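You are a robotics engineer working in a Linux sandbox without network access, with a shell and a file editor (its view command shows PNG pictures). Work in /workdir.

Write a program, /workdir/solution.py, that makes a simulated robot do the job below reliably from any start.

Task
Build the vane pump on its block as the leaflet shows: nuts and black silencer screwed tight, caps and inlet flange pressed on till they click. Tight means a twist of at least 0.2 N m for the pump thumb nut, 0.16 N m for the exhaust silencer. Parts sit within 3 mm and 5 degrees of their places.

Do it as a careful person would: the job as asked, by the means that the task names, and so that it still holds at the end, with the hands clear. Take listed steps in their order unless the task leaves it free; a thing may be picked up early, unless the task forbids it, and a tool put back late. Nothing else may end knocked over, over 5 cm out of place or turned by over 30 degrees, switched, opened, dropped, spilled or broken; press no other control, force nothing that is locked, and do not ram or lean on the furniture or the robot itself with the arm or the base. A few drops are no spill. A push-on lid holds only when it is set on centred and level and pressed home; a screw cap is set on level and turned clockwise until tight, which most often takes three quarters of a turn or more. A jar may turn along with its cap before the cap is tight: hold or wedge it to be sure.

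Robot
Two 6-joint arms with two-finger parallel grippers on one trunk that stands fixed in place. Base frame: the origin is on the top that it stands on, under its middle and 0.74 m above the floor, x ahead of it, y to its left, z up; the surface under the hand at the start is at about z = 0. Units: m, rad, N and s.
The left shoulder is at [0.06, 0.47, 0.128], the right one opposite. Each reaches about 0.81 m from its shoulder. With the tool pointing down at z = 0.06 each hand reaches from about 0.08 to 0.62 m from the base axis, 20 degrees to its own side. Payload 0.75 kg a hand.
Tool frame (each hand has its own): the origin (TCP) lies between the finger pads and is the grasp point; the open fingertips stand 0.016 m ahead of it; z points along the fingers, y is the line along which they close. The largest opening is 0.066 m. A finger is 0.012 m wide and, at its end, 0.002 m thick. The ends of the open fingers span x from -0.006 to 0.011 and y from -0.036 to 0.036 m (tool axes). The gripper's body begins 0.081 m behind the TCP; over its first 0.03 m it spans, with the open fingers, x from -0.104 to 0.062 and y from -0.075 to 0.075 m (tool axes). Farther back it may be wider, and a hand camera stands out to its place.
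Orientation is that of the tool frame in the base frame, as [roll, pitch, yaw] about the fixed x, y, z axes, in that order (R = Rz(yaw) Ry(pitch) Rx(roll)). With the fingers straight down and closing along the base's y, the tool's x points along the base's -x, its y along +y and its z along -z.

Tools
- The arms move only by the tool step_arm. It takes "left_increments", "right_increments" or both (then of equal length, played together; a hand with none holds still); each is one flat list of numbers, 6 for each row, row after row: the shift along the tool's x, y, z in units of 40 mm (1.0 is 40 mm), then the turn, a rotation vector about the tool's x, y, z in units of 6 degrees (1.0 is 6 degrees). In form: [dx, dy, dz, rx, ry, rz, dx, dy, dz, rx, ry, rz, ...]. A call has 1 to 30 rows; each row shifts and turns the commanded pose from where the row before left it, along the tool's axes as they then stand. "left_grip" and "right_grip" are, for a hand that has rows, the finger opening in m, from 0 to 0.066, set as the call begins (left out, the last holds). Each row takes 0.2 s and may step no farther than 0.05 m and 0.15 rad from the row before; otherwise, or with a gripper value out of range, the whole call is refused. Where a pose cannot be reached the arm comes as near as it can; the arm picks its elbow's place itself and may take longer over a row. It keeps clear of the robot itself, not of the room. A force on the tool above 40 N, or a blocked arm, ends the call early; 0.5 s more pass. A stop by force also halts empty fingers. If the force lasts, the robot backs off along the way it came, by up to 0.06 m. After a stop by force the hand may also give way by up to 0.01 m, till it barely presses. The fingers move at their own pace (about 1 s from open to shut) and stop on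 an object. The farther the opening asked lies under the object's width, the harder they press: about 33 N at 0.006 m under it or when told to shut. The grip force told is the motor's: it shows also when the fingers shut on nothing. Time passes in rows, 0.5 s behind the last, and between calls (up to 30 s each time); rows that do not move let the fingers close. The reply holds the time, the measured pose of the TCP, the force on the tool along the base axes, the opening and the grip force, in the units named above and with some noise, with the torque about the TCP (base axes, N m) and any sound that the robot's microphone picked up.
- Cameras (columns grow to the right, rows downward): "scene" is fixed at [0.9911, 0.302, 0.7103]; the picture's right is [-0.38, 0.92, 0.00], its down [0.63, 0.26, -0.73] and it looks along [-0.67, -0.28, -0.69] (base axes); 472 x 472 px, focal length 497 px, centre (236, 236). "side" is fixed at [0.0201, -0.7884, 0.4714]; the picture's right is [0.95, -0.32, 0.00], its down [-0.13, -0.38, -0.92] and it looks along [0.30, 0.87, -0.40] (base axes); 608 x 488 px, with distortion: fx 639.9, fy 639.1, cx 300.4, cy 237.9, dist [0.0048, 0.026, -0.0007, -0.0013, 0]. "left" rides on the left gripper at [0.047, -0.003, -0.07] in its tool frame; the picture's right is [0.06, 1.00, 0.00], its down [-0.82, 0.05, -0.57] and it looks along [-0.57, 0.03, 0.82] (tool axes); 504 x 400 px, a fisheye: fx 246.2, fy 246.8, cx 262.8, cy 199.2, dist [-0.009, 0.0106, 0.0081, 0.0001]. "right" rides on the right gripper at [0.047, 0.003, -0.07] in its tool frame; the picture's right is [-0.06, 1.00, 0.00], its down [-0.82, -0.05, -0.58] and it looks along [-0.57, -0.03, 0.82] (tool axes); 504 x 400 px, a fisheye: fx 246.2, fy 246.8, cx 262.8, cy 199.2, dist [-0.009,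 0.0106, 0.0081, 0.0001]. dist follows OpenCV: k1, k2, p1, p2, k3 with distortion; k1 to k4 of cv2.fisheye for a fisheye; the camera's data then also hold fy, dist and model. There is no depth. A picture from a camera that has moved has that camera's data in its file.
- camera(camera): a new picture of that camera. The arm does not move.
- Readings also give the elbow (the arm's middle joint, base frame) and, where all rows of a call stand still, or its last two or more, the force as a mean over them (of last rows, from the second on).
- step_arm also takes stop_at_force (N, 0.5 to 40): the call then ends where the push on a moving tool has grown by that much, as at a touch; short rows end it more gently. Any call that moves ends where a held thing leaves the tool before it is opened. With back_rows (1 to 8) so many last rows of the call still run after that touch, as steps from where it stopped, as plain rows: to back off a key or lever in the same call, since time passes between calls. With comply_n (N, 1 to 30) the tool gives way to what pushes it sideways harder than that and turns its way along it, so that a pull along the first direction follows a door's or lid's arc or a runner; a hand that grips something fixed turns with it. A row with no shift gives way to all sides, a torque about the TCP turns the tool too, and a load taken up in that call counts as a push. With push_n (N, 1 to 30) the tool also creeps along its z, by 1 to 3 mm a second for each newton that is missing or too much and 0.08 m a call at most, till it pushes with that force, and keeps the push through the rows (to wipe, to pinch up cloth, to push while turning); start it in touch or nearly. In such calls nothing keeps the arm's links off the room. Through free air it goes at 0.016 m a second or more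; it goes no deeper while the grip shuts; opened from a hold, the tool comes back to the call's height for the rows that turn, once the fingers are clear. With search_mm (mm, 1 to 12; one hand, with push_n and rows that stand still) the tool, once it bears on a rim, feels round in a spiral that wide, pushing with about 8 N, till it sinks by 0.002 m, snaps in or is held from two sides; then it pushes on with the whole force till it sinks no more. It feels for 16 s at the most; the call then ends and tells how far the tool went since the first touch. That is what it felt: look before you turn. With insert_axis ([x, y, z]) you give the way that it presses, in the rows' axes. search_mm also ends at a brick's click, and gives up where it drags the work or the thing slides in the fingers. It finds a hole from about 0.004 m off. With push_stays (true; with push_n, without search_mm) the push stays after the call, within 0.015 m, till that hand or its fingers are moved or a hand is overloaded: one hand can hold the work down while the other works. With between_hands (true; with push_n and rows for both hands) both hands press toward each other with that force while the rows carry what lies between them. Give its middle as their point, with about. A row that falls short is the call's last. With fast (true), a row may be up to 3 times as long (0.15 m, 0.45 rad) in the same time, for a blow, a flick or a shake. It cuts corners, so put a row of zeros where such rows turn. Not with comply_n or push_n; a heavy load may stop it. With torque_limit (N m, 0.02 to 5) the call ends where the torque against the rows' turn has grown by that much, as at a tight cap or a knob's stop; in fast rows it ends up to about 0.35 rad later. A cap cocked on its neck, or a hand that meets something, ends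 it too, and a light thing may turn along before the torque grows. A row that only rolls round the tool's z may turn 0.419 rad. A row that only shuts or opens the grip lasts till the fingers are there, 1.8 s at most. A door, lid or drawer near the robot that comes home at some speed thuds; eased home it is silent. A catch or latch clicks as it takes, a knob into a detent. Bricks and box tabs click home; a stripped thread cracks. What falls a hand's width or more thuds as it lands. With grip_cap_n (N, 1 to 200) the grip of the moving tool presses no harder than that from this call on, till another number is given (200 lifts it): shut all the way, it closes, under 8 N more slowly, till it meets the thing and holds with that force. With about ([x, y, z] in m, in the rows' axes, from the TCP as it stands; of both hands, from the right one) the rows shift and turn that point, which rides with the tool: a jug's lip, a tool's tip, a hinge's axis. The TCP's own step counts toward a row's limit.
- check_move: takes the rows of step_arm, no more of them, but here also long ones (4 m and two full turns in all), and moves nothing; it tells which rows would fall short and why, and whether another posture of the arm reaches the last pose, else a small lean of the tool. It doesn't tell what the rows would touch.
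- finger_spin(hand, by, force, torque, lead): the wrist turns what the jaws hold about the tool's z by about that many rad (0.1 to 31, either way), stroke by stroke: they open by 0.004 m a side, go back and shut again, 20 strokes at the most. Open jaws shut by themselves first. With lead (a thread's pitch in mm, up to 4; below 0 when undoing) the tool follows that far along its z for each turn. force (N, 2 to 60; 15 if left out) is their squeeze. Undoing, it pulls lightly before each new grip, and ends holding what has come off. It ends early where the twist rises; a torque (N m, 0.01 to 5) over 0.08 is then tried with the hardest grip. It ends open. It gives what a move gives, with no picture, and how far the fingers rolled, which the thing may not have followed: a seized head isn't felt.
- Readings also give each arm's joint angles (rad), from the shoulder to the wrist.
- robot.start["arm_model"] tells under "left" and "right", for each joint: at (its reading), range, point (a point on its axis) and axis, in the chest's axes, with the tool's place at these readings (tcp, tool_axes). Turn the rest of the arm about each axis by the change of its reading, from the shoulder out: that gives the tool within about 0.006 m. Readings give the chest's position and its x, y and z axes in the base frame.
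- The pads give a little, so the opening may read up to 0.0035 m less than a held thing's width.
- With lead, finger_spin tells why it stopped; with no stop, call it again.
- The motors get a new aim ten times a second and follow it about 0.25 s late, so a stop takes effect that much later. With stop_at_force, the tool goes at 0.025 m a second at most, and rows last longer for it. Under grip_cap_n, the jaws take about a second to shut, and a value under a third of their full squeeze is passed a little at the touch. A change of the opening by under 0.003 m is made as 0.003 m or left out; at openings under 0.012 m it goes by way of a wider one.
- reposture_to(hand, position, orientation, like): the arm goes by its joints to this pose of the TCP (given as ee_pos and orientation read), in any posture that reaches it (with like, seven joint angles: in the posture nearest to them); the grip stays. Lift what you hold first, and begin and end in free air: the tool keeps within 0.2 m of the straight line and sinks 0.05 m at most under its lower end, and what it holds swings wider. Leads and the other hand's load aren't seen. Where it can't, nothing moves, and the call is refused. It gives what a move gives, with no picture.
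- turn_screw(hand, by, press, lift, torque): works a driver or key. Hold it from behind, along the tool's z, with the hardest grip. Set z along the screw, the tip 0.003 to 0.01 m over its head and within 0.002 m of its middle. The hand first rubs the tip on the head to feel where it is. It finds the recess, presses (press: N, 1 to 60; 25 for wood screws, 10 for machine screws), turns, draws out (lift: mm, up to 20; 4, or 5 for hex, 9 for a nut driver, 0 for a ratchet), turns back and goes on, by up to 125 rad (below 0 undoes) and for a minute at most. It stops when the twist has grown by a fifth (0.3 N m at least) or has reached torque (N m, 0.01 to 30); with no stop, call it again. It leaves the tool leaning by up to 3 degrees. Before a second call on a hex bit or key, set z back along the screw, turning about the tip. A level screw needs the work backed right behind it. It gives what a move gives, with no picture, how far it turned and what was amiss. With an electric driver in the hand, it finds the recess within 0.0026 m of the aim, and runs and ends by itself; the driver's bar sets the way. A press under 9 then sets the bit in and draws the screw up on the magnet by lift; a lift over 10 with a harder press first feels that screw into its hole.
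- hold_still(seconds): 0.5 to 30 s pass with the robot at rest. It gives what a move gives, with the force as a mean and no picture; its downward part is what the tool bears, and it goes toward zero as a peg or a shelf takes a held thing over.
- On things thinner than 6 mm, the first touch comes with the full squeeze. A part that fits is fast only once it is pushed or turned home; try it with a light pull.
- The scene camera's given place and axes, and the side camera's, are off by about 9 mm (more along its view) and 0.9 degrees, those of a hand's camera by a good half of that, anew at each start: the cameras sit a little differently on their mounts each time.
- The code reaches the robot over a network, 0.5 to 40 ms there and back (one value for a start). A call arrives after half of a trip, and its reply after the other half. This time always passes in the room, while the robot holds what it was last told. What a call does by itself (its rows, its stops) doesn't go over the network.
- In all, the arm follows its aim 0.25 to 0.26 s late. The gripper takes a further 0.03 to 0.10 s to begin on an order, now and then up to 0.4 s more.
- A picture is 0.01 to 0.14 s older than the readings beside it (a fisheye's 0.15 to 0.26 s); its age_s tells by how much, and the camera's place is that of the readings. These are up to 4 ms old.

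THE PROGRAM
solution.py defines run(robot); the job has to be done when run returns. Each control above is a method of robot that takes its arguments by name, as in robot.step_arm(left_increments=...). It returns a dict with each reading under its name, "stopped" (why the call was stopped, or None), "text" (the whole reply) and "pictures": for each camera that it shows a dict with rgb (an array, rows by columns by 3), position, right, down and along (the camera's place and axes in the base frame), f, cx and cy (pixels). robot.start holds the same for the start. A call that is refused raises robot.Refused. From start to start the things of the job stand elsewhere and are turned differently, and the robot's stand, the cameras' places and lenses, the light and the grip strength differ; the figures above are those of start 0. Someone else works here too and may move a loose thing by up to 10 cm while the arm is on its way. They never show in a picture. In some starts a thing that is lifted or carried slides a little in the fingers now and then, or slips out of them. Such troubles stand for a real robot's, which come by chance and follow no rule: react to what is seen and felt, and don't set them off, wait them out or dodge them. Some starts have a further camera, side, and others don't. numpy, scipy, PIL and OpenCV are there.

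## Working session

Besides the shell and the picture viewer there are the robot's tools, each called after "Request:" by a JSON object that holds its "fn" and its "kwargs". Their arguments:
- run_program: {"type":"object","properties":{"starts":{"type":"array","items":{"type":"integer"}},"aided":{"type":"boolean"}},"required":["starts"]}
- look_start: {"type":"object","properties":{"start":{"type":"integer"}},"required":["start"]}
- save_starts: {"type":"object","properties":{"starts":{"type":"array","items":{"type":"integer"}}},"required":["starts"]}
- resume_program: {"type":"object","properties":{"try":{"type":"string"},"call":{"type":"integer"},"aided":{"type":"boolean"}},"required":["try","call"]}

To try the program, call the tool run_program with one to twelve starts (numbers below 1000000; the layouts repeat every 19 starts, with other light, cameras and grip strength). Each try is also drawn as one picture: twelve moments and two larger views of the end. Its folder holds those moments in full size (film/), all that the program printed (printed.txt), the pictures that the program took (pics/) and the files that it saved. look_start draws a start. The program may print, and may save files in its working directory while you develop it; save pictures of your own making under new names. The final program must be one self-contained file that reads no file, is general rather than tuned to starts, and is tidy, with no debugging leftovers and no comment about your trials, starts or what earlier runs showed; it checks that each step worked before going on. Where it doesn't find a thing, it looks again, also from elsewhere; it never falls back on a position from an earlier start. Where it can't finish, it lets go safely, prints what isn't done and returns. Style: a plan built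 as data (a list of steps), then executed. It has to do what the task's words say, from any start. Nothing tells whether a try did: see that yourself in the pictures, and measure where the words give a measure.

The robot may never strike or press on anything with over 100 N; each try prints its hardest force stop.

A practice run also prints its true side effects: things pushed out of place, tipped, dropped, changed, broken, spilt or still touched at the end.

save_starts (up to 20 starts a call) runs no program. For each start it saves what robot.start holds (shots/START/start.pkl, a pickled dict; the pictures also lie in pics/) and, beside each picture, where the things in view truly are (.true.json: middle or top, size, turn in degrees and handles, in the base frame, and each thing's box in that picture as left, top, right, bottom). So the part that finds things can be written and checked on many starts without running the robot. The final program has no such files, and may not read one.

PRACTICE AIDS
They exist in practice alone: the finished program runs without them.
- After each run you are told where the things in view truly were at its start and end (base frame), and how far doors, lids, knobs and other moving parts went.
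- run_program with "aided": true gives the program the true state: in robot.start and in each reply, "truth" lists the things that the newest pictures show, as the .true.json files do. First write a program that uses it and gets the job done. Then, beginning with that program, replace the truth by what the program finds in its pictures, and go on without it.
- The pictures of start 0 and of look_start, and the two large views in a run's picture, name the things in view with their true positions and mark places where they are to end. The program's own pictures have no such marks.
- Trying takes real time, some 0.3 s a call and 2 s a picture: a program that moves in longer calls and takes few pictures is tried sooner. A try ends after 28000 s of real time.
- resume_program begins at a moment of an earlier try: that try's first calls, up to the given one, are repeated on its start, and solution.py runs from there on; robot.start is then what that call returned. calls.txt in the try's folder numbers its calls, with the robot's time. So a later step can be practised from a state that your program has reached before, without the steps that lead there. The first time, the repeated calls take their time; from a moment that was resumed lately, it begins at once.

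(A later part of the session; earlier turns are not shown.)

Request:
{"fn": "run_program", "kwargs": {"starts": [376,377,378,379,380,381,382,383,384,385], "aided": false}}

```text
start 376: the program ran to its end; ended at 2300 s after 1272 calls; force stops 0; side effects: none; picture: runs/080_start376/film.png
truly, at the start (base frame, m): tall rotor middle [0.178, 0.258, 0.015], turned 104.0 degrees; tall stator middle [0.364, 0.149, 0.015], turned -72.0 degrees; dividing plate middle [0.445, 0.327, 0.005], turned 94.0 degrees; short rotor middle [0.199, -0.284, 0.01], turned 36.0 degrees; short stator middle [0.297, -0.39, 0.01], turned 163.0 degrees; end plate middle [0.333, -0.264, 0.006], turned -134.0 degrees; brown vane middle [0.24, 0.004, 0.019], turned -90.0 degrees; brown vane middle [0.24, -0.032, 0.019], turned -90.0 degrees; black vane middle [0.24, -0.068, 0.014], turned -90.0 degrees; black vane middle [0.24, -0.104, 0.014], turned -90.0 degrees; pump thumb nut middle [0.439, -0.403, 0.009], turned 67.0 degrees; pump thumb nut middle [0.468, -0.321, 0.009], turned 86.0 degrees; shaft cap middle [0.472, -0.097, 0.009], turned 97.0 degrees; inlet flange middle [0.481, 0.238, 0.015], turned -13.0 degrees; ballast cap middle [0.26, 0.106, 0.009], turned -80.0 degrees; exhaust silencer middle [0.187, 0.065, 0.016], turned -162.0 degrees
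truly, at the end (base frame, m): tall rotor middle [0.39, -0.044, 0.049], turned 91.0 degrees; tall stator middle [0.389, -0.05, 0.049], turned -90.0 degrees; dividing plate middle [0.39, -0.05, 0.069], turned -90.0 degrees; short rotor middle [0.39, -0.044, 0.084], turned 90.0 degrees; short stator middle [0.39, -0.051, 0.084], turned -90.0 degrees; end plate middle [0.39, -0.05, 0.1], turned -90.0 degrees; brown vane middle [0.376, -0.044, 0.049], turned 90.0 degrees; brown vane middle [0.404, -0.044, 0.049], turned -89.0 degrees; black vane middle [0.405, -0.045, 0.084], turned -90.0 degrees; black vane middle [0.376, -0.044, 0.084], turned 90.0 degrees; pump thumb nut middle [0.39, -0.008, 0.115], turned -131.0 degrees; pump thumb nut middle [0.39, -0.092, 0.115], turned -149.0 degrees; shaft cap middle [0.39, -0.044, 0.117], turned 73.0 degrees; inlet flange middle [0.318, 0.001, 0.047], turned -28.0 degrees; ballast cap middle [0.318, -0.05, 0.041], turned 131.0 degrees; exhaust silencer middle [0.318, -0.101, 0.052], turned -4.0 degrees
slot the black vane: the black vane has slid too far in the fingers
The pump is built.

start 377: the program ran to its end; ended at 2054 s after 1165 calls; force stops 0; side effects: none; picture: runs/080_start377/film.png
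truly, at the start (base frame, m): tall rotor middle [0.224, 0.382, 0.015], turned 163.0 degrees; tall stator middle [0.217, 0.202, 0.015], turned 170.0 degrees; dividing plate middle [0.356, 0.453, 0.005], turned 67.0 degrees; short rotor middle [0.446, -0.322, 0.01], turned 10.0 degrees; short stator middle [0.276, -0.348, 0.01], turned 175.0 degrees; end plate middle [0.294, -0.214, 0.006], turned 172.0 degrees; brown vane middle [0.19, 0.104, 0.019], turned -90.0 degrees; brown vane middle [0.19, 0.068, 0.019], turned -90.0 degrees; black vane middle [0.19, 0.032, 0.014], turned -90.0 degrees; black vane middle [0.19, -0.004, 0.014], turned -90.0 degrees; pump thumb nut middle [0.355, 0.231, 0.009], turned 80.0 degrees; pump thumb nut middle [0.44, 0.176, 0.009], turned 47.0 degrees; shaft cap middle [0.403, -0.097, 0.009], turned -116.0 degrees; inlet flange middle [0.396, 0.284, 0.015], turned -7.0 degrees; ballast cap middle [0.391, 0.178, 0.009], turned 153.0 degrees; exhaust silencer middle [0.123, 0.05, 0.016], turned 152.0 degrees
truly, at the end (base frame, m): tall rotor middle [0.34, 0.056, 0.049], turned -91.0 degrees; tall stator middle [0.339, 0.05, 0.049], turned -90.0 degrees; dividing plate middle [0.34, 0.051, 0.069], turned -90.0 degrees; short rotor middle [0.34, 0.056, 0.084], turned 90.0 degrees; short stator middle [0.34, 0.051, 0.084], turned -90.0 degrees; end plate middle [0.34, 0.049, 0.1], turned -90.0 degrees; brown vane middle [0.326, 0.056, 0.049], turned 89.0 degrees; brown vane middle [0.354, 0.056, 0.049], turned -91.0 degrees; black vane middle [0.354, 0.056, 0.084], turned -90.0 degrees; black vane middle [0.326, 0.055, 0.084], turned 90.0 degrees; pump thumb nut middle [0.34, 0.092, 0.115], turned 156.0 degrees; pump thumb nut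 middle [0.34, 0.008, 0.115], turned 126.0 degrees; shaft cap middle [0.34, 0.056, 0.117], turned -88.0 degrees; inlet flange middle [0.268, 0.101, 0.047], turned -23.0 degrees; ballast cap middle [0.268, 0.05, 0.042], turned -134.0 degrees; exhaust silencer middle [0.268, -0.001, 0.052], turned 7.0 degrees
The pump is built.

start 378: the program ran to its end; ended at 2842 s after 1397 calls; force stops 1, the hardest at 40 N; side effects: none; picture: runs/080_start378/film.png
truly, at the start (base frame, m): tall rotor middle [0.457, 0.031, 0.015], turned 177.0 degrees; tall stator middle [0.227, 0.392, 0.015], turned 155.0 degrees; dividing plate middle [0.091, 0.167, 0.005], turned -139.0 degrees; short rotor middle [0.353, -0.207, 0.01], turned 50.0 degrees; short stator middle [0.22, -0.193, 0.01], turned 113.0 degrees; end plate middle [0.473, -0.346, 0.006], turned -35.0 degrees; brown vane middle [0.24, 0.104, 0.019], turned -90.0 degrees; brown vane middle [0.24, 0.068, 0.019], turned -90.0 degrees; black vane middle [0.24, 0.032, 0.014], turned -90.0 degrees; black vane middle [0.24, -0.004, 0.014], turned -90.0 degrees; pump thumb nut middle [0.435, -0.261, 0.009], turned -72.0 degrees; pump thumb nut middle [0.503, 0.122, 0.009], turned 31.0 degrees; shaft cap middle [0.592, -0.212, 0.009], turned -168.0 degrees; inlet flange middle [0.424, 0.418, 0.015], turned 95.0 degrees; ballast cap middle [0.226, 0.205, 0.009], turned 91.0 degrees; exhaust silencer middle [0.518, -0.027, 0.016], turned -153.0 degrees
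truly, at the end (base frame, m): tall rotor middle [0.39, 0.056, 0.049], turned 89.0 degrees; tall stator middle [0.39, 0.049, 0.049], turned -90.0 degrees; dividing plate middle [0.39, 0.05, 0.069], turned -90.0 degrees; short rotor middle [0.39, 0.056, 0.084], turned 91.0 degrees; short stator middle [0.39, 0.05, 0.084], turned -90.0 degrees; end plate middle [0.39, 0.051, 0.1], turned -90.0 degrees; brown vane middle [0.376, 0.057, 0.049], turned 88.0 degrees; brown vane middle [0.404, 0.056, 0.049], turned -90.0 degrees; black vane middle [0.404, 0.055, 0.084], turned -90.0 degrees; black vane middle [0.374, 0.056, 0.084], turned 90.0 degrees; pump thumb nut middle [0.39, 0.092, 0.115], turned 93.0 degrees; pump thumb nut middle [0.39, 0.008, 0.115], turned 86.0 degrees; shaft cap middle [0.39, 0.056, 0.117], turned -105.0 degrees; inlet flange middle [0.318, 0.101, 0.047], turned -45.0 degrees; ballast cap middle [0.318, 0.05, 0.041], turned 156.0 degrees; exhaust silencer middle [0.318, -0.001, 0.052], turned 154.0 degrees
stack the tall rotor: the tall rotor isn't between the fingers
stack the dividing plate: the dividing plate isn't between the fingers
press the inlet flange: the inlet flange isn't between the fingers
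press the inlet flange: the inlet flange isn't between the fingers
The pump is built.

start 379: the program ran to its end; ended at 2163 s after 1190 calls; force stops 0; side effects: none; picture: runs/080_start379/film.png
truly, at the start (base frame, m): tall rotor middle [0.372, 0.188, 0.015], turned 94.0 degrees; tall stator middle [0.181, 0.246, 0.015], turned 94.0 degrees; dividing plate middle [-0.002, 0.167, 0.005], turned -121.0 degrees; short rotor middle [0.073, -0.07, 0.01], turned 130.0 degrees; short stator middle [0.112, -0.277, 0.01], turned -69.0 degrees; end plate middle [0.391, -0.326, 0.006], turned 140.0 degrees; brown vane middle [0.14, 0.104, 0.019], turned -90.0 degrees; brown vane middle [0.14, 0.068, 0.019], turned -90.0 degrees; black vane middle [0.14, 0.032, 0.014], turned -90.0 degrees; black vane middle [0.14, -0.004, 0.014], turned -90.0 degrees; pump thumb nut middle [0.41, -0.038, 0.009], turned 2.0 degrees; pump thumb nut middle [0.242, -0.152, 0.009], turned -34.0 degrees; shaft cap middle [0.196, -0.165, 0.009], turned 83.0 degrees; inlet flange middle [0.263, 0.243, 0.015], turned 100.0 degrees; ballast cap middle [0.121, 0.156, 0.009], turned -145.0 degrees; exhaust silencer middle [0.391, 0.1, 0.016], turned 148.0 degrees
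truly, at the end (base frame, m): tall rotor middle [0.29, 0.055, 0.049], turned 89.0 degrees; tall stator middle [0.29, 0.049, 0.049], turned -90.0 degrees; dividing plate middle [0.29, 0.05, 0.069], turned -90.0 degrees; short rotor middle [0.29, 0.056, 0.084], turned 90.0 degrees; short stator middle [0.29, 0.05, 0.084], turned -90.0 degrees; end plate middle [0.29, 0.05, 0.1], turned -90.0 degrees; brown vane middle [0.275, 0.055, 0.049], turned 90.0 degrees; brown vane middle [0.304, 0.056, 0.049], turned -91.0 degrees; black vane middle [0.304, 0.056, 0.084], turned -90.0 degrees; black vane middle [0.276, 0.055, 0.084], turned 90.0 degrees; pump thumb nut middle [0.29, 0.008, 0.115], turned 133.0 degrees; pump thumb nut middle [0.29, 0.092, 0.115], turned 106.0 degrees; shaft cap middle [0.29, 0.056, 0.117], turned 98.0 degrees; inlet flange middle [0.218, 0.101, 0.047], turned 100.0 degrees; ballast cap middle [0.218, 0.05, 0.041], turned 79.0 degrees; exhaust silencer middle [0.218, -0.001, 0.052], turned 23.0 degrees
The pump is built.

start 380: the program ran to its end; ended at 2428 s after 1287 calls; force stops 0; side effects: none; picture: runs/080_start380/film.png
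truly, at the start (base frame, m): tall rotor middle [0.231, 0.293, 0.015], turned -158.0 degrees; tall stator middle [0.141, 0.097, 0.015], turned -82.0 degrees; dividing plate middle [0.441, 0.218, 0.005], turned 93.0 degrees; short rotor middle [0.236, -0.108, 0.01], turned -94.0 degrees; short stator middle [0.48, -0.156, 0.01], turned -164.0 degrees; end plate middle [0.288, -0.252, 0.006], turned 28.0 degrees; brown vane middle [0.24, 0.104, 0.019], turned -90.0 degrees; brown vane middle [0.24, 0.068, 0.019], turned -90.0 degrees; black vane middle [0.24, 0.032, 0.014], turned -90.0 degrees; black vane middle [0.24, -0.004, 0.014], turned -90.0 degrees; pump thumb nut middle [0.388, -0.211, 0.009], turned -166.0 degrees; pump thumb nut middle [0.321, -0.16, 0.009], turned -79.0 degrees; shaft cap middle [0.41, -0.283, 0.009], turned -96.0 degrees; inlet flange middle [0.264, 0.212, 0.015], turned 2.0 degrees; ballast cap middle [0.643, 0.255, 0.009], turned 42.0 degrees; exhaust silencer middle [0.521, -0.073, 0.016], turned 153.0 degrees
truly, at the end (base frame, m): tall rotor middle [0.39, 0.056, 0.049], turned -89.0 degrees; tall stator middle [0.39, 0.05, 0.049], turned -90.0 degrees; dividing plate middle [0.391, 0.05, 0.069], turned -90.0 degrees; short rotor middle [0.39, 0.056, 0.084], turned -90.0 degrees; short stator middle [0.39, 0.05, 0.084], turned -90.0 degrees; end plate middle [0.39, 0.051, 0.1], turned -90.0 degrees; brown vane middle [0.376, 0.056, 0.049], turned 89.0 degrees; brown vane middle [0.405, 0.056, 0.049], turned -89.0 degrees; black vane middle [0.405, 0.056, 0.084], turned -89.0 degrees; black vane middle [0.376, 0.057, 0.084], turned 90.0 degrees; pump thumb nut middle [0.39, 0.092, 0.115], turned -32.0 degrees; pump thumb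 nut middle [0.39, 0.008, 0.115], turned -155.0 degrees; shaft cap middle [0.39, 0.056, 0.117], turned -81.0 degrees; inlet flange middle [0.318, 0.101, 0.047], turned 17.0 degrees; ballast cap middle [0.318, 0.05, 0.041], turned 89.0 degrees; exhaust silencer middle [0.318, -0.001, 0.052], turned 40.0 degrees
The pump is built.

start 381: the program ran to its end; ended at 2157 s after 1201 calls; force stops 0; side effects: none; picture: runs/080_start381/film.png
truly, at the start (base frame, m): tall rotor middle [0.338, 0.205, 0.015], turned -25.0 degrees; tall stator middle [0.153, 0.325, 0.015], turned 48.0 degrees; dividing plate middle [0.389, 0.31, 0.005], turned 138.0 degrees; short rotor middle [0.184, -0.291, 0.01], turned -118.0 degrees; short stator middle [0.418, -0.181, 0.01], turned -123.0 degrees; end plate middle [0.255, -0.117, 0.006], turned 79.0 degrees; brown vane middle [0.19, 0.104, 0.019], turned -90.0 degrees; brown vane middle [0.19, 0.068, 0.019], turned -90.0 degrees; black vane middle [0.19, 0.032, 0.014], turned -90.0 degrees; black vane middle [0.19, -0.004, 0.014], turned -90.0 degrees; pump thumb nut middle [0.264, 0.191, 0.009], turned -91.0 degrees; pump thumb nut middle [0.272, -0.227, 0.009], turned -166.0 degrees; shaft cap middle [0.085, -0.063, 0.009], turned 145.0 degrees; inlet flange middle [0.457, 0.112, 0.015], turned -90.0 degrees; ballast cap middle [0.322, 0.47, 0.009], turned 139.0 degrees; exhaust silencer middle [0.457, -0.077, 0.016], turned -127.0 degrees
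truly, at the end (base frame, m): tall rotor middle [0.34, 0.056, 0.049], turned 91.0 degrees; tall stator middle [0.34, 0.05, 0.049], turned -90.0 degrees; dividing plate middle [0.34, 0.05, 0.069], turned -90.0 degrees; short rotor middle [0.34, 0.056, 0.084], turned -89.0 degrees; short stator middle [0.341, 0.05, 0.084], turned -90.0 degrees; end plate middle [0.34, 0.05, 0.1], turned -90.0 degrees; brown vane middle [0.326, 0.056, 0.049], turned 92.0 degrees; brown vane middle [0.355, 0.056, 0.049], turned -90.0 degrees; black vane middle [0.354, 0.056, 0.084], turned -91.0 degrees; black vane middle [0.326, 0.056, 0.084], turned 90.0 degrees; pump thumb nut middle [0.34, 0.008, 0.115], turned 55.0 degrees; pump thumb nut middle [0.34, 0.092, 0.115], turned -64.0 degrees; shaft cap middle [0.34, 0.056, 0.118], turned 131.0 degrees; inlet flange middle [0.268, 0.101, 0.047], turned -60.0 degrees; ballast cap middle [0.268, 0.05, 0.041], turned -71.0 degrees; exhaust silencer middle [0.268, -0.001, 0.052], turned 19.0 degrees
The pump is built.

start 382: the program ran to its end; ended at 2317 s after 1244 calls; force stops 0; side effects: none; picture: runs/080_start382/film.png
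truly, at the start (base frame, m): tall rotor middle [0.199, 0.229, 0.015], turned 97.0 degrees; tall stator middle [0.48, 0.061, 0.015], turned 73.0 degrees; dividing plate middle [0.351, 0.36, 0.005], turned 127.0 degrees; short rotor middle [0.177, -0.001, 0.01], turned 116.0 degrees; short stator middle [0.247, -0.143, 0.01], turned 172.0 degrees; end plate middle [0.192, -0.268, 0.006], turned 17.0 degrees; brown vane middle [0.24, 0.104, 0.019], turned -90.0 degrees; brown vane middle [0.24, 0.068, 0.019], turned -90.0 degrees; black vane middle [0.24, 0.032, 0.014], turned -90.0 degrees; black vane middle [0.24, -0.004, 0.014], turned -90.0 degrees; pump thumb nut middle [0.395, -0.273, 0.009], turned 98.0 degrees; pump thumb nut middle [0.438, -0.366, 0.009], turned -109.0 degrees; shaft cap middle [0.342, -0.162, 0.009], turned 133.0 degrees; inlet flange middle [0.408, 0.254, 0.015], turned -82.0 degrees; ballast cap middle [0.53, 0.326, 0.009], turned -80.0 degrees; exhaust silencer middle [0.458, -0.103, 0.016], turned 122.0 degrees
truly, at the end (base frame, m): tall rotor middle [0.39, 0.056, 0.049], turned -90.0 degrees; tall stator middle [0.39, 0.049, 0.049], turned -90.0 degrees; dividing plate middle [0.391, 0.05, 0.069], turned -90.0 degrees; short rotor middle [0.39, 0.056, 0.084], turned 91.0 degrees; short stator middle [0.39, 0.05, 0.084], turned -90.0 degrees; end plate middle [0.39, 0.05, 0.1], turned -90.0 degrees; brown vane middle [0.376, 0.056, 0.049], turned 90.0 degrees; brown vane middle [0.404, 0.056, 0.049], turned -91.0 degrees; black vane middle [0.405, 0.056, 0.084], turned -90.0 degrees; black vane middle [0.376, 0.056, 0.084], turned 91.0 degrees; pump thumb nut middle [0.39, 0.008, 0.115], turned 4.0 degrees; pump thumb nut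 middle [0.39, 0.092, 0.115], turned 64.0 degrees; shaft cap middle [0.39, 0.056, 0.118], turned 148.0 degrees; inlet flange middle [0.318, 0.101, 0.047], turned -97.0 degrees; ballast cap middle [0.318, 0.05, 0.042], turned -66.0 degrees; exhaust silencer middle [0.318, -0.001, 0.052], turned 98.0 degrees
The pump is built.

start 383: the program ran to its end; ended at 2374 s after 1241 calls; force stops 0; side effects: none; picture: runs/080_start383/film.png
truly, at the start (base frame, m): tall rotor middle [0.387, -0.05, 0.015], turned 57.0 degrees; tall stator middle [0.188, 0.248, 0.015], turned 98.0 degrees; dividing plate middle [0.316, 0.224, 0.005], turned -87.0 degrees; short rotor middle [0.29, -0.113, 0.01], turned -161.0 degrees; short stator middle [0.128, -0.29, 0.01], turned -147.0 degrees; end plate middle [0.158, -0.164, 0.006], turned 17.0 degrees; brown vane middle [0.14, 0.104, 0.019], turned -90.0 degrees; brown vane middle [0.14, 0.068, 0.019], turned -90.0 degrees; black vane middle [0.14, 0.032, 0.014], turned -90.0 degrees; black vane middle [0.14, -0.004, 0.014], turned -90.0 degrees; pump thumb nut middle [0.307, -0.312, 0.009], turned 92.0 degrees; pump thumb nut middle [0.381, 0.143, 0.009], turned -89.0 degrees; shaft cap middle [0.331, -0.165, 0.009], turned -169.0 degrees; inlet flange middle [0.5, 0.322, 0.015], turned 78.0 degrees; ballast cap middle [0.357, 0.349, 0.009], turned -145.0 degrees; exhaust silencer middle [0.391, 0.067, 0.016], turned 178.0 degrees
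truly, at the end (base frame, m): tall rotor middle [0.29, 0.056, 0.049], turned 91.0 degrees; tall stator middle [0.29, 0.049, 0.049], turned -90.0 degrees; dividing plate middle [0.29, 0.051, 0.069], turned -90.0 degrees; short rotor middle [0.29, 0.055, 0.084], turned -90.0 degrees; short stator middle [0.29, 0.049, 0.084], turned -90.0 degrees; end plate middle [0.29, 0.05, 0.1], turned -90.0 degrees; brown vane middle [0.276, 0.055, 0.049], turned 91.0 degrees; brown vane middle [0.305, 0.056, 0.049], turned -90.0 degrees; black vane middle [0.304, 0.055, 0.084], turned -91.0 degrees; black vane middle [0.276, 0.056, 0.084], turned 90.0 degrees; pump thumb nut middle [0.29, 0.092, 0.115], turned -156.0 degrees; pump thumb nut middle [0.29, 0.008, 0.115], turned -26.0 degrees; shaft cap middle [0.29, 0.056, 0.118], turned -125.0 degrees; inlet flange middle [0.218, 0.101, 0.047], turned -27.0 degrees; ballast cap middle [0.218, 0.05, 0.041], turned 35.0 degrees; exhaust silencer middle [0.218, -0.001, 0.052], turned -42.0 degrees
screw the pump thumb nut: the pump thumb nut isn't between the fingers
The pump is built.

start 384: the program ran to its end; ended at 2177 s after 1223 calls; force stops 0; side effects: none; picture: runs/080_start384/film.png
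truly, at the start (base frame, m): tall rotor middle [0.341, 0.439, 0.015], turned 65.0 degrees; tall stator middle [0.059, 0.146, 0.015], turned 145.0 degrees; dividing plate middle [0.501, 0.431, 0.005], turned -137.0 degrees; short rotor middle [0.114, -0.02, 0.01], turned -89.0 degrees; short stator middle [0.307, -0.176, 0.01], turned -72.0 degrees; end plate middle [0.506, -0.215, 0.006], turned -65.0 degrees; brown vane middle [0.19, 0.154, 0.019], turned -90.0 degrees; brown vane middle [0.19, 0.118, 0.019], turned -90.0 degrees; black vane middle [0.19, 0.082, 0.014], turned -90.0 degrees; black vane middle [0.19, 0.046, 0.014], turned -90.0 degrees; pump thumb nut middle [0.448, 0.258, 0.009], turned 104.0 degrees; pump thumb nut middle [0.288, -0.064, 0.009], turned 72.0 degrees; shaft cap middle [0.395, -0.214, 0.009], turned -124.0 degrees; inlet flange middle [0.33, 0.284, 0.015], turned -82.0 degrees; ballast cap middle [0.116, 0.236, 0.009], turned 150.0 degrees; exhaust silencer middle [0.262, 0.264, 0.016], turned 44.0 degrees
truly, at the end (base frame, m): tall rotor middle [0.34, 0.106, 0.049], turned 91.0 degrees; tall stator middle [0.34, 0.099, 0.049], turned -90.0 degrees; dividing plate middle [0.339, 0.1, 0.069], turned -90.0 degrees; short rotor middle [0.34, 0.106, 0.084], turned -89.0 degrees; short stator middle [0.34, 0.101, 0.084], turned -90.0 degrees; end plate middle [0.339, 0.1, 0.1], turned -90.0 degrees; brown vane middle [0.326, 0.105, 0.049], turned 91.0 degrees; brown vane middle [0.354, 0.106, 0.049], turned -91.0 degrees; black vane middle [0.354, 0.107, 0.084], turned -89.0 degrees; black vane middle [0.325, 0.106, 0.084], turned 90.0 degrees; pump thumb nut middle [0.34, 0.142, 0.115], turned -139.0 degrees; pump thumb nut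 middle [0.34, 0.058, 0.115], turned 163.0 degrees; shaft cap middle [0.34, 0.106, 0.117], turned -107.0 degrees; inlet flange middle [0.268, 0.151, 0.047], turned -96.0 degrees; ballast cap middle [0.268, 0.1, 0.041], turned -134.0 degrees; exhaust silencer middle [0.268, 0.049, 0.052], turned 67.0 degrees
The pump is built.

start 385: the program ran to its end; ended at 2152 s after 1192 calls; force stops 0; side effects: none; picture: runs/080_start385/film.png
truly, at the start (base frame, m): tall rotor middle [0.061, 0.122, 0.015], turned 58.0 degrees; tall stator middle [0.082, 0.266, 0.015], turned 26.0 degrees; dividing plate middle [0.383, 0.378, 0.005], turned -37.0 degrees; short rotor middle [0.392, 0.028, 0.01], turned -84.0 degrees; short stator middle [0.159, -0.24, 0.01], turned 39.0 degrees; end plate middle [0.413, -0.385, 0.006], turned -33.0 degrees; brown vane middle [0.14, 0.054, 0.019], turned -90.0 degrees; brown vane middle [0.14, 0.018, 0.019], turned -90.0 degrees; black vane middle [0.14, -0.018, 0.014], turned -90.0 degrees; black vane middle [0.14, -0.054, 0.014], turned -90.0 degrees; pump thumb nut middle [0.275, 0.138, 0.009], turned 71.0 degrees; pump thumb nut middle [0.566, -0.164, 0.009], turned -97.0 degrees; shaft cap middle [0.141, -0.107, 0.009], turned 24.0 degrees; inlet flange middle [0.168, 0.13, 0.015], turned 170.0 degrees; ballast cap middle [0.316, -0.148, 0.009], turned 23.0 degrees; exhaust silencer middle [0.411, -0.167, 0.016], turned 81.0 degrees
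truly, at the end (base frame, m): tall stator middle [0.29, 0.0, 0.049], turned -90.0 degrees; dividing plate middle [0.29, 0.0, 0.069], turned -90.0 degrees; short rotor middle [0.29, 0.006, 0.084], turned -89.0 degrees; short stator middle [0.29, 0.0, 0.084], turned -90.0 degrees; end plate middle [0.29, 0.0, 0.1], turned -90.0 degrees; brown vane middle [0.275, 0.006, 0.049], turned 90.0 degrees; brown vane middle [0.304, 0.006, 0.049], turned -89.0 degrees; black vane middle [0.305, 0.007, 0.084], turned -89.0 degrees; black vane middle [0.275, 0.006, 0.084], turned 90.0 degrees; pump thumb nut middle [0.29, -0.042, 0.115], turned 155.0 degrees; pump thumb nut middle [0.29, 0.042, 0.115], turned 160.0 degrees; shaft cap middle [0.29, 0.006, 0.118], turned 39.0 degrees; inlet flange middle [0.218, 0.051, 0.047], turned -159.0 degrees; ballast cap middle [0.218, 0.0, 0.041], turned 112.0 degrees; exhaust silencer middle [0.218, -0.051, 0.052], turned 11.0 degrees; vacuum grease carton middle [0.61, -0.52, 0.023], turned -81.0 degrees
The pump is built.
```

```bash
cd /workdir && for s in 376 378 383 385; do echo "== $s"; ls runs/080_start$s; cat runs/080_start$s/printed.txt; ls runs/080_start$s/pics | wc -l; done; ls runs/080_start385/pics | head -150 | tr '\n' ' '; echo; head -5 runs/080_start378/calls.txt | cut -c1-300; grep -n -i -E "stop|thud|left the|slid" runs/080_start378/calls.txt | cut -c1-220 | head -40
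```

```text
== 376
calls.txt
film
film.png
pics
printed.txt
solution.py
slot the black vane: the black vane has slid too far in the fingers
The pump is built.
476
== 378
calls.txt
film
film.png
pics
printed.txt
solution.py
stack the tall rotor: the tall rotor isn't between the fingers
stack the dividing plate: the dividing plate isn't between the fingers
press the inlet flange: the inlet flange isn't between the fingers
press the inlet flange: the inlet flange isn't between the fingers
The pump is built.
526
== 383
calls.txt
film
film.png
pics
printed.txt
solution.py
screw the pump thumb nut: the pump thumb nut isn't between the fingers
The pump is built.
456
== 385
calls.txt
film
film.png
pics
printed.txt
solution.py
The pump is built.
420
000_left.json 000_left.png 000_right.json 000_right.png 000_scene.json 000_scene.png 000_side.json 000_side.png 006_left.json 006_left.png 009_left.json 009_left.png 011_left.json 011_left.png 014_left.json 014_left.png 016_left.json 016_left.png 019_left.json 019_left.png 021_left.json 021_left.png 025_left.json 025_left.png 028_left.json 028_left.png 032_left.json 032_left.png 034_right.json 034_right.png 037_right.json 037_right.png 039_right.json 039_right.png 042_right.json 042_right.png 044_right.json 044_right.png 047_right.json 047_right.png 049_right.json 049_right.png 053_right.json 053_right.png 056_right.json 056_right.png 060_right.json 060_right.png 064_right.json 064_right.png 067_right.json 067_right.png 069_right.json 069_right.png 072_right.json 072_right.png 079_left.json 079_left.png 082_left.json 082_left.png 084_left.json 084_left.png 087_left.json 087_left.png 089_left.json 089_left.png 099_left.json 099_left.png 1000_right.json 1000_right.png 1002_right.json 1002_right.png 1008_right.json 1008_right.png 1011_right.json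 1011_right.png 101_left.json 101_left.png 1022_right.json 1022_right.png 1024_right.json 1024_right.png 1029_right.json 1029_right.png 1031_right.json 1031_right.png 1034_right.json 1034_right.png 1038_right.json 1038_right.png 1041_right.json 1041_right.png 1046_right.json 1046_right.png 1048_right.json 1048_right.png 1051_right.json 1051_right.png 1055_left.json 1055_left.png 107_left.json 107_left.png 1080_left.json 1080_left.png 109_left.json 109_left.png 1101_left.json 1101_left.png 111_left.json 111_left.png 1122_left.json 1122_left.png 1131_left.json 1131_left.png 1140_right.json 1140_right.png 1142_right.json 1142_right.png 1148_right.json 1148_right.png 1150_right.json 1150_right.png 1153_right.json 1153_right.png 1159_right.json 1159_right.png 1171_right.json 1171_right.png 1177_right.json 1177_right.png 1179_right.json 1179_right.png 1185_right.json 1185_right.png 1188_right.json 1188_right.png 1191_right.json 1191_right.png 1198_right.json 1198_right.png 1210_right.json 1210_right.png 1218_left.json 1218_left.png 1220_left.json 1220_left.png 1225_left.json 1225_left.png 1227_left.json 1227_left.png 
1 0.8 s reposture_to
2 1.5 s reposture_to
3 6.1 s step_arm
4 10.2 s step_arm
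5 10.2 s camera
```

View /workdir/runs/080_start385/film.png

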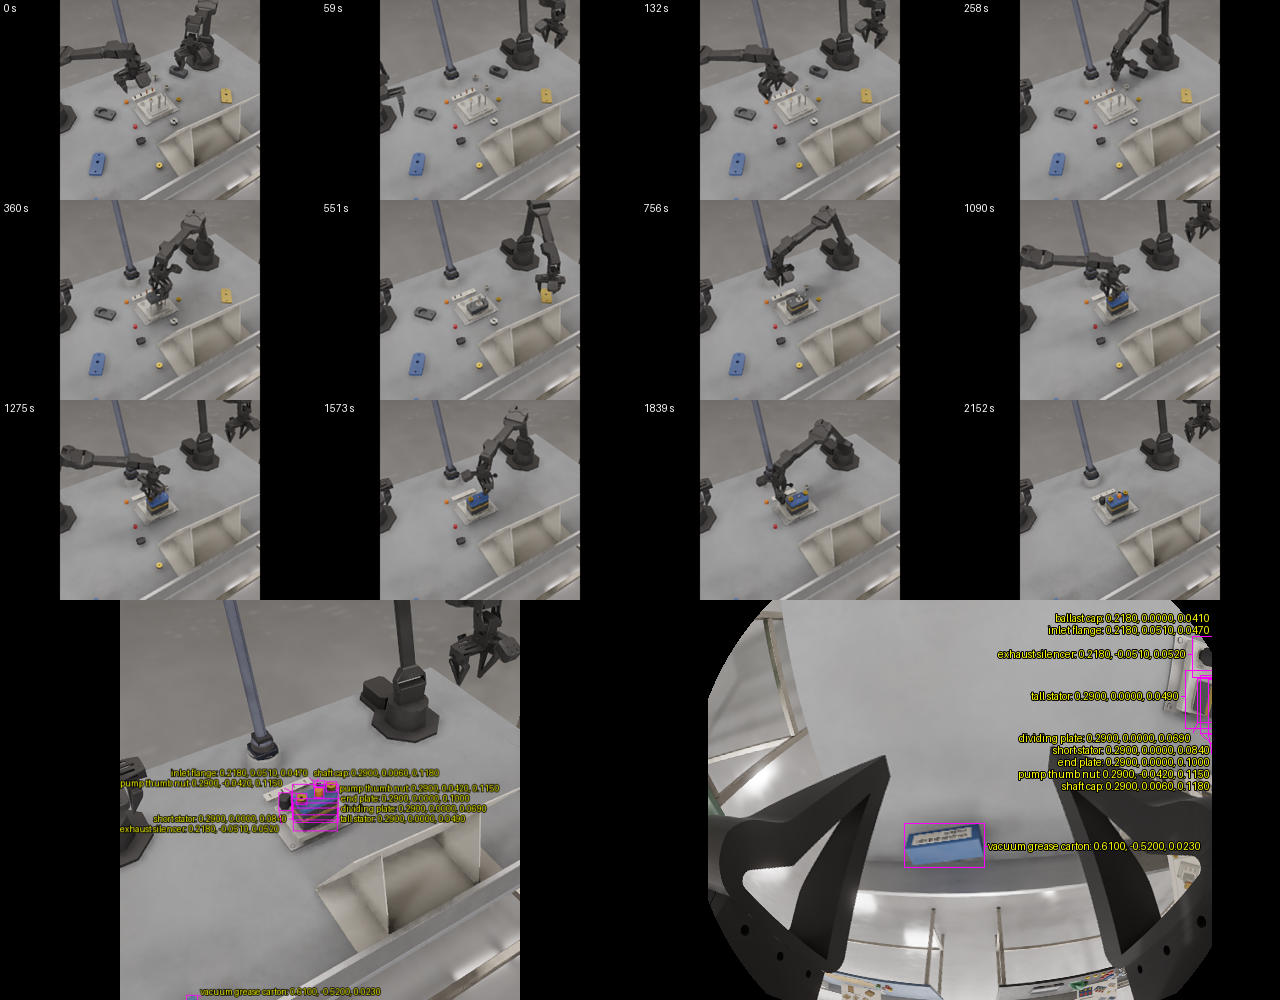

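View /workdir/runs/080_start378/film.png

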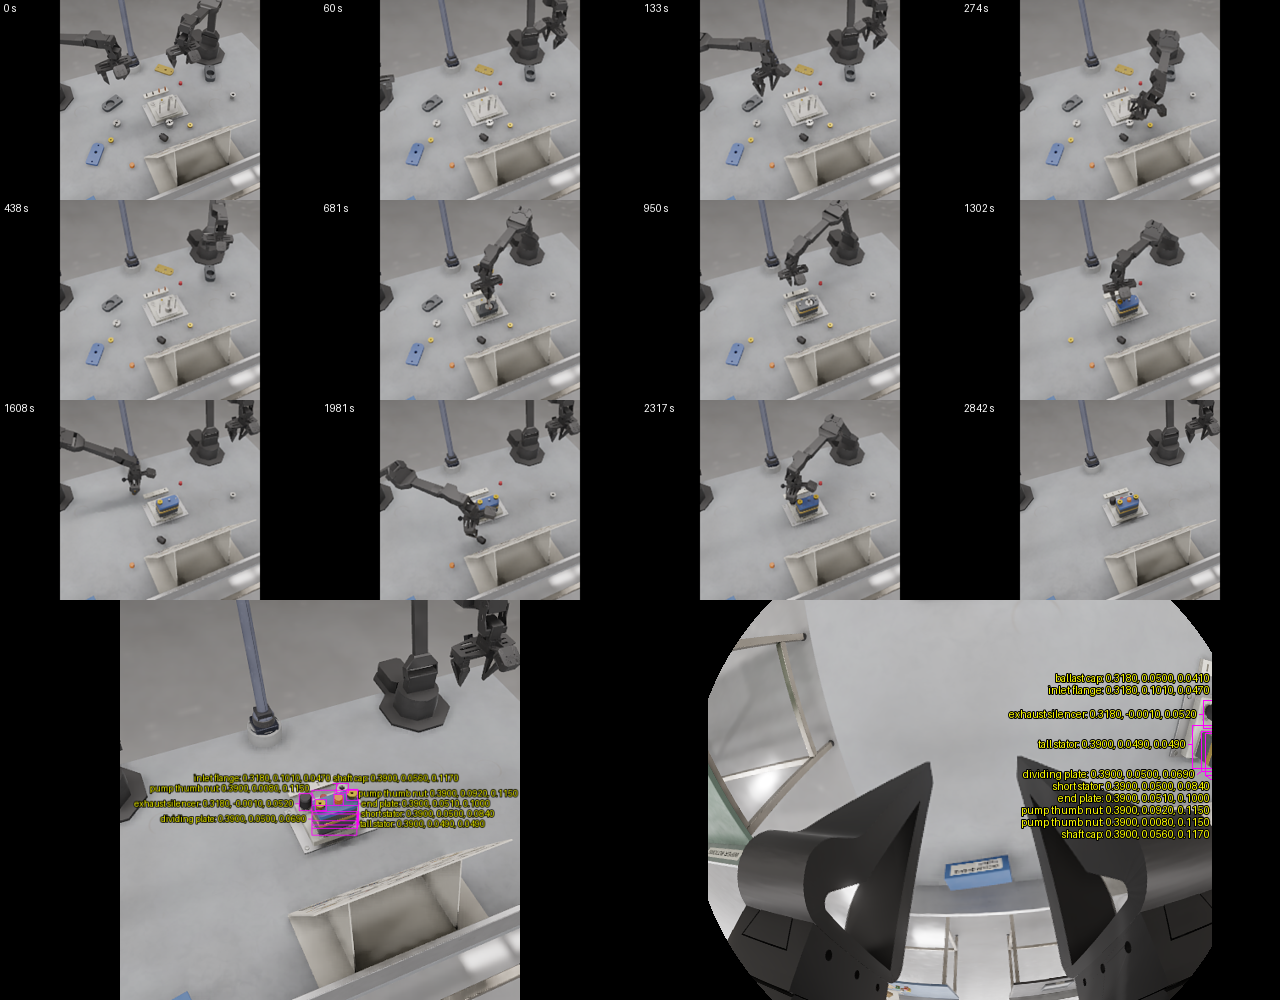

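```bash
cd /workdir && cat > /tmp/sheet.py <<'E'
import sys, os, re
from PIL import Image, ImageDraw
run, lo, hi, out = sys.argv[1], int(sys.argv[2]), int(sys.argv[3]), sys.argv[4]
n = int(sys.argv[5]) if len(sys.argv) > 5 else 12
fs = sorted([f for f in os.listdir(run + '/pics') if f.endswith('.png')], key=lambda f: int(f.split('_')[0]))
fs = [f for f in fs if lo <= int(f.split('_')[0]) <= hi]
if len(fs) > n:
    fs = [fs[round(i * (len(fs) - 1) / (n - 1))] for i in range(n)]
W, H, C = 378, 300, 4
S = Image.new('RGB', (W * C, H * ((len(fs) + C - 1) // C)))
for i, f in enumerate(fs):
    im = Image.open(run + '/pics/' + f).convert('RGB').resize((W, H))
    ImageDraw.Draw(im).text((4, 4), f, fill=(255, 255, 0))
    S.paste(im, (W * (i % C), H * (i // C)))
S.save(out)
E
python3 /tmp/sheet.py runs/080_start385 200 460 /tmp/s385.png 16; python3 /tmp/sheet.py runs/080_start378 100 230 /tmp/s378a.png 16; python3 /tmp/sheet.py runs/080_start378 1180 1380 /tmp/s378b.png 20; grep -n "isn't between" solution.py; sed -n "$(grep -n "isn't between" solution.py | head -1 | cut -d: -f1),+3p" solution.py
```

```text
849:            raise Trouble(f"the {self.held.kind.name} isn't between the fingers")
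            raise Trouble(f"the {self.held.kind.name} isn't between the fingers")

    def clicked(self):
        """Whether a catch was heard to take, and not to come free since."""
```

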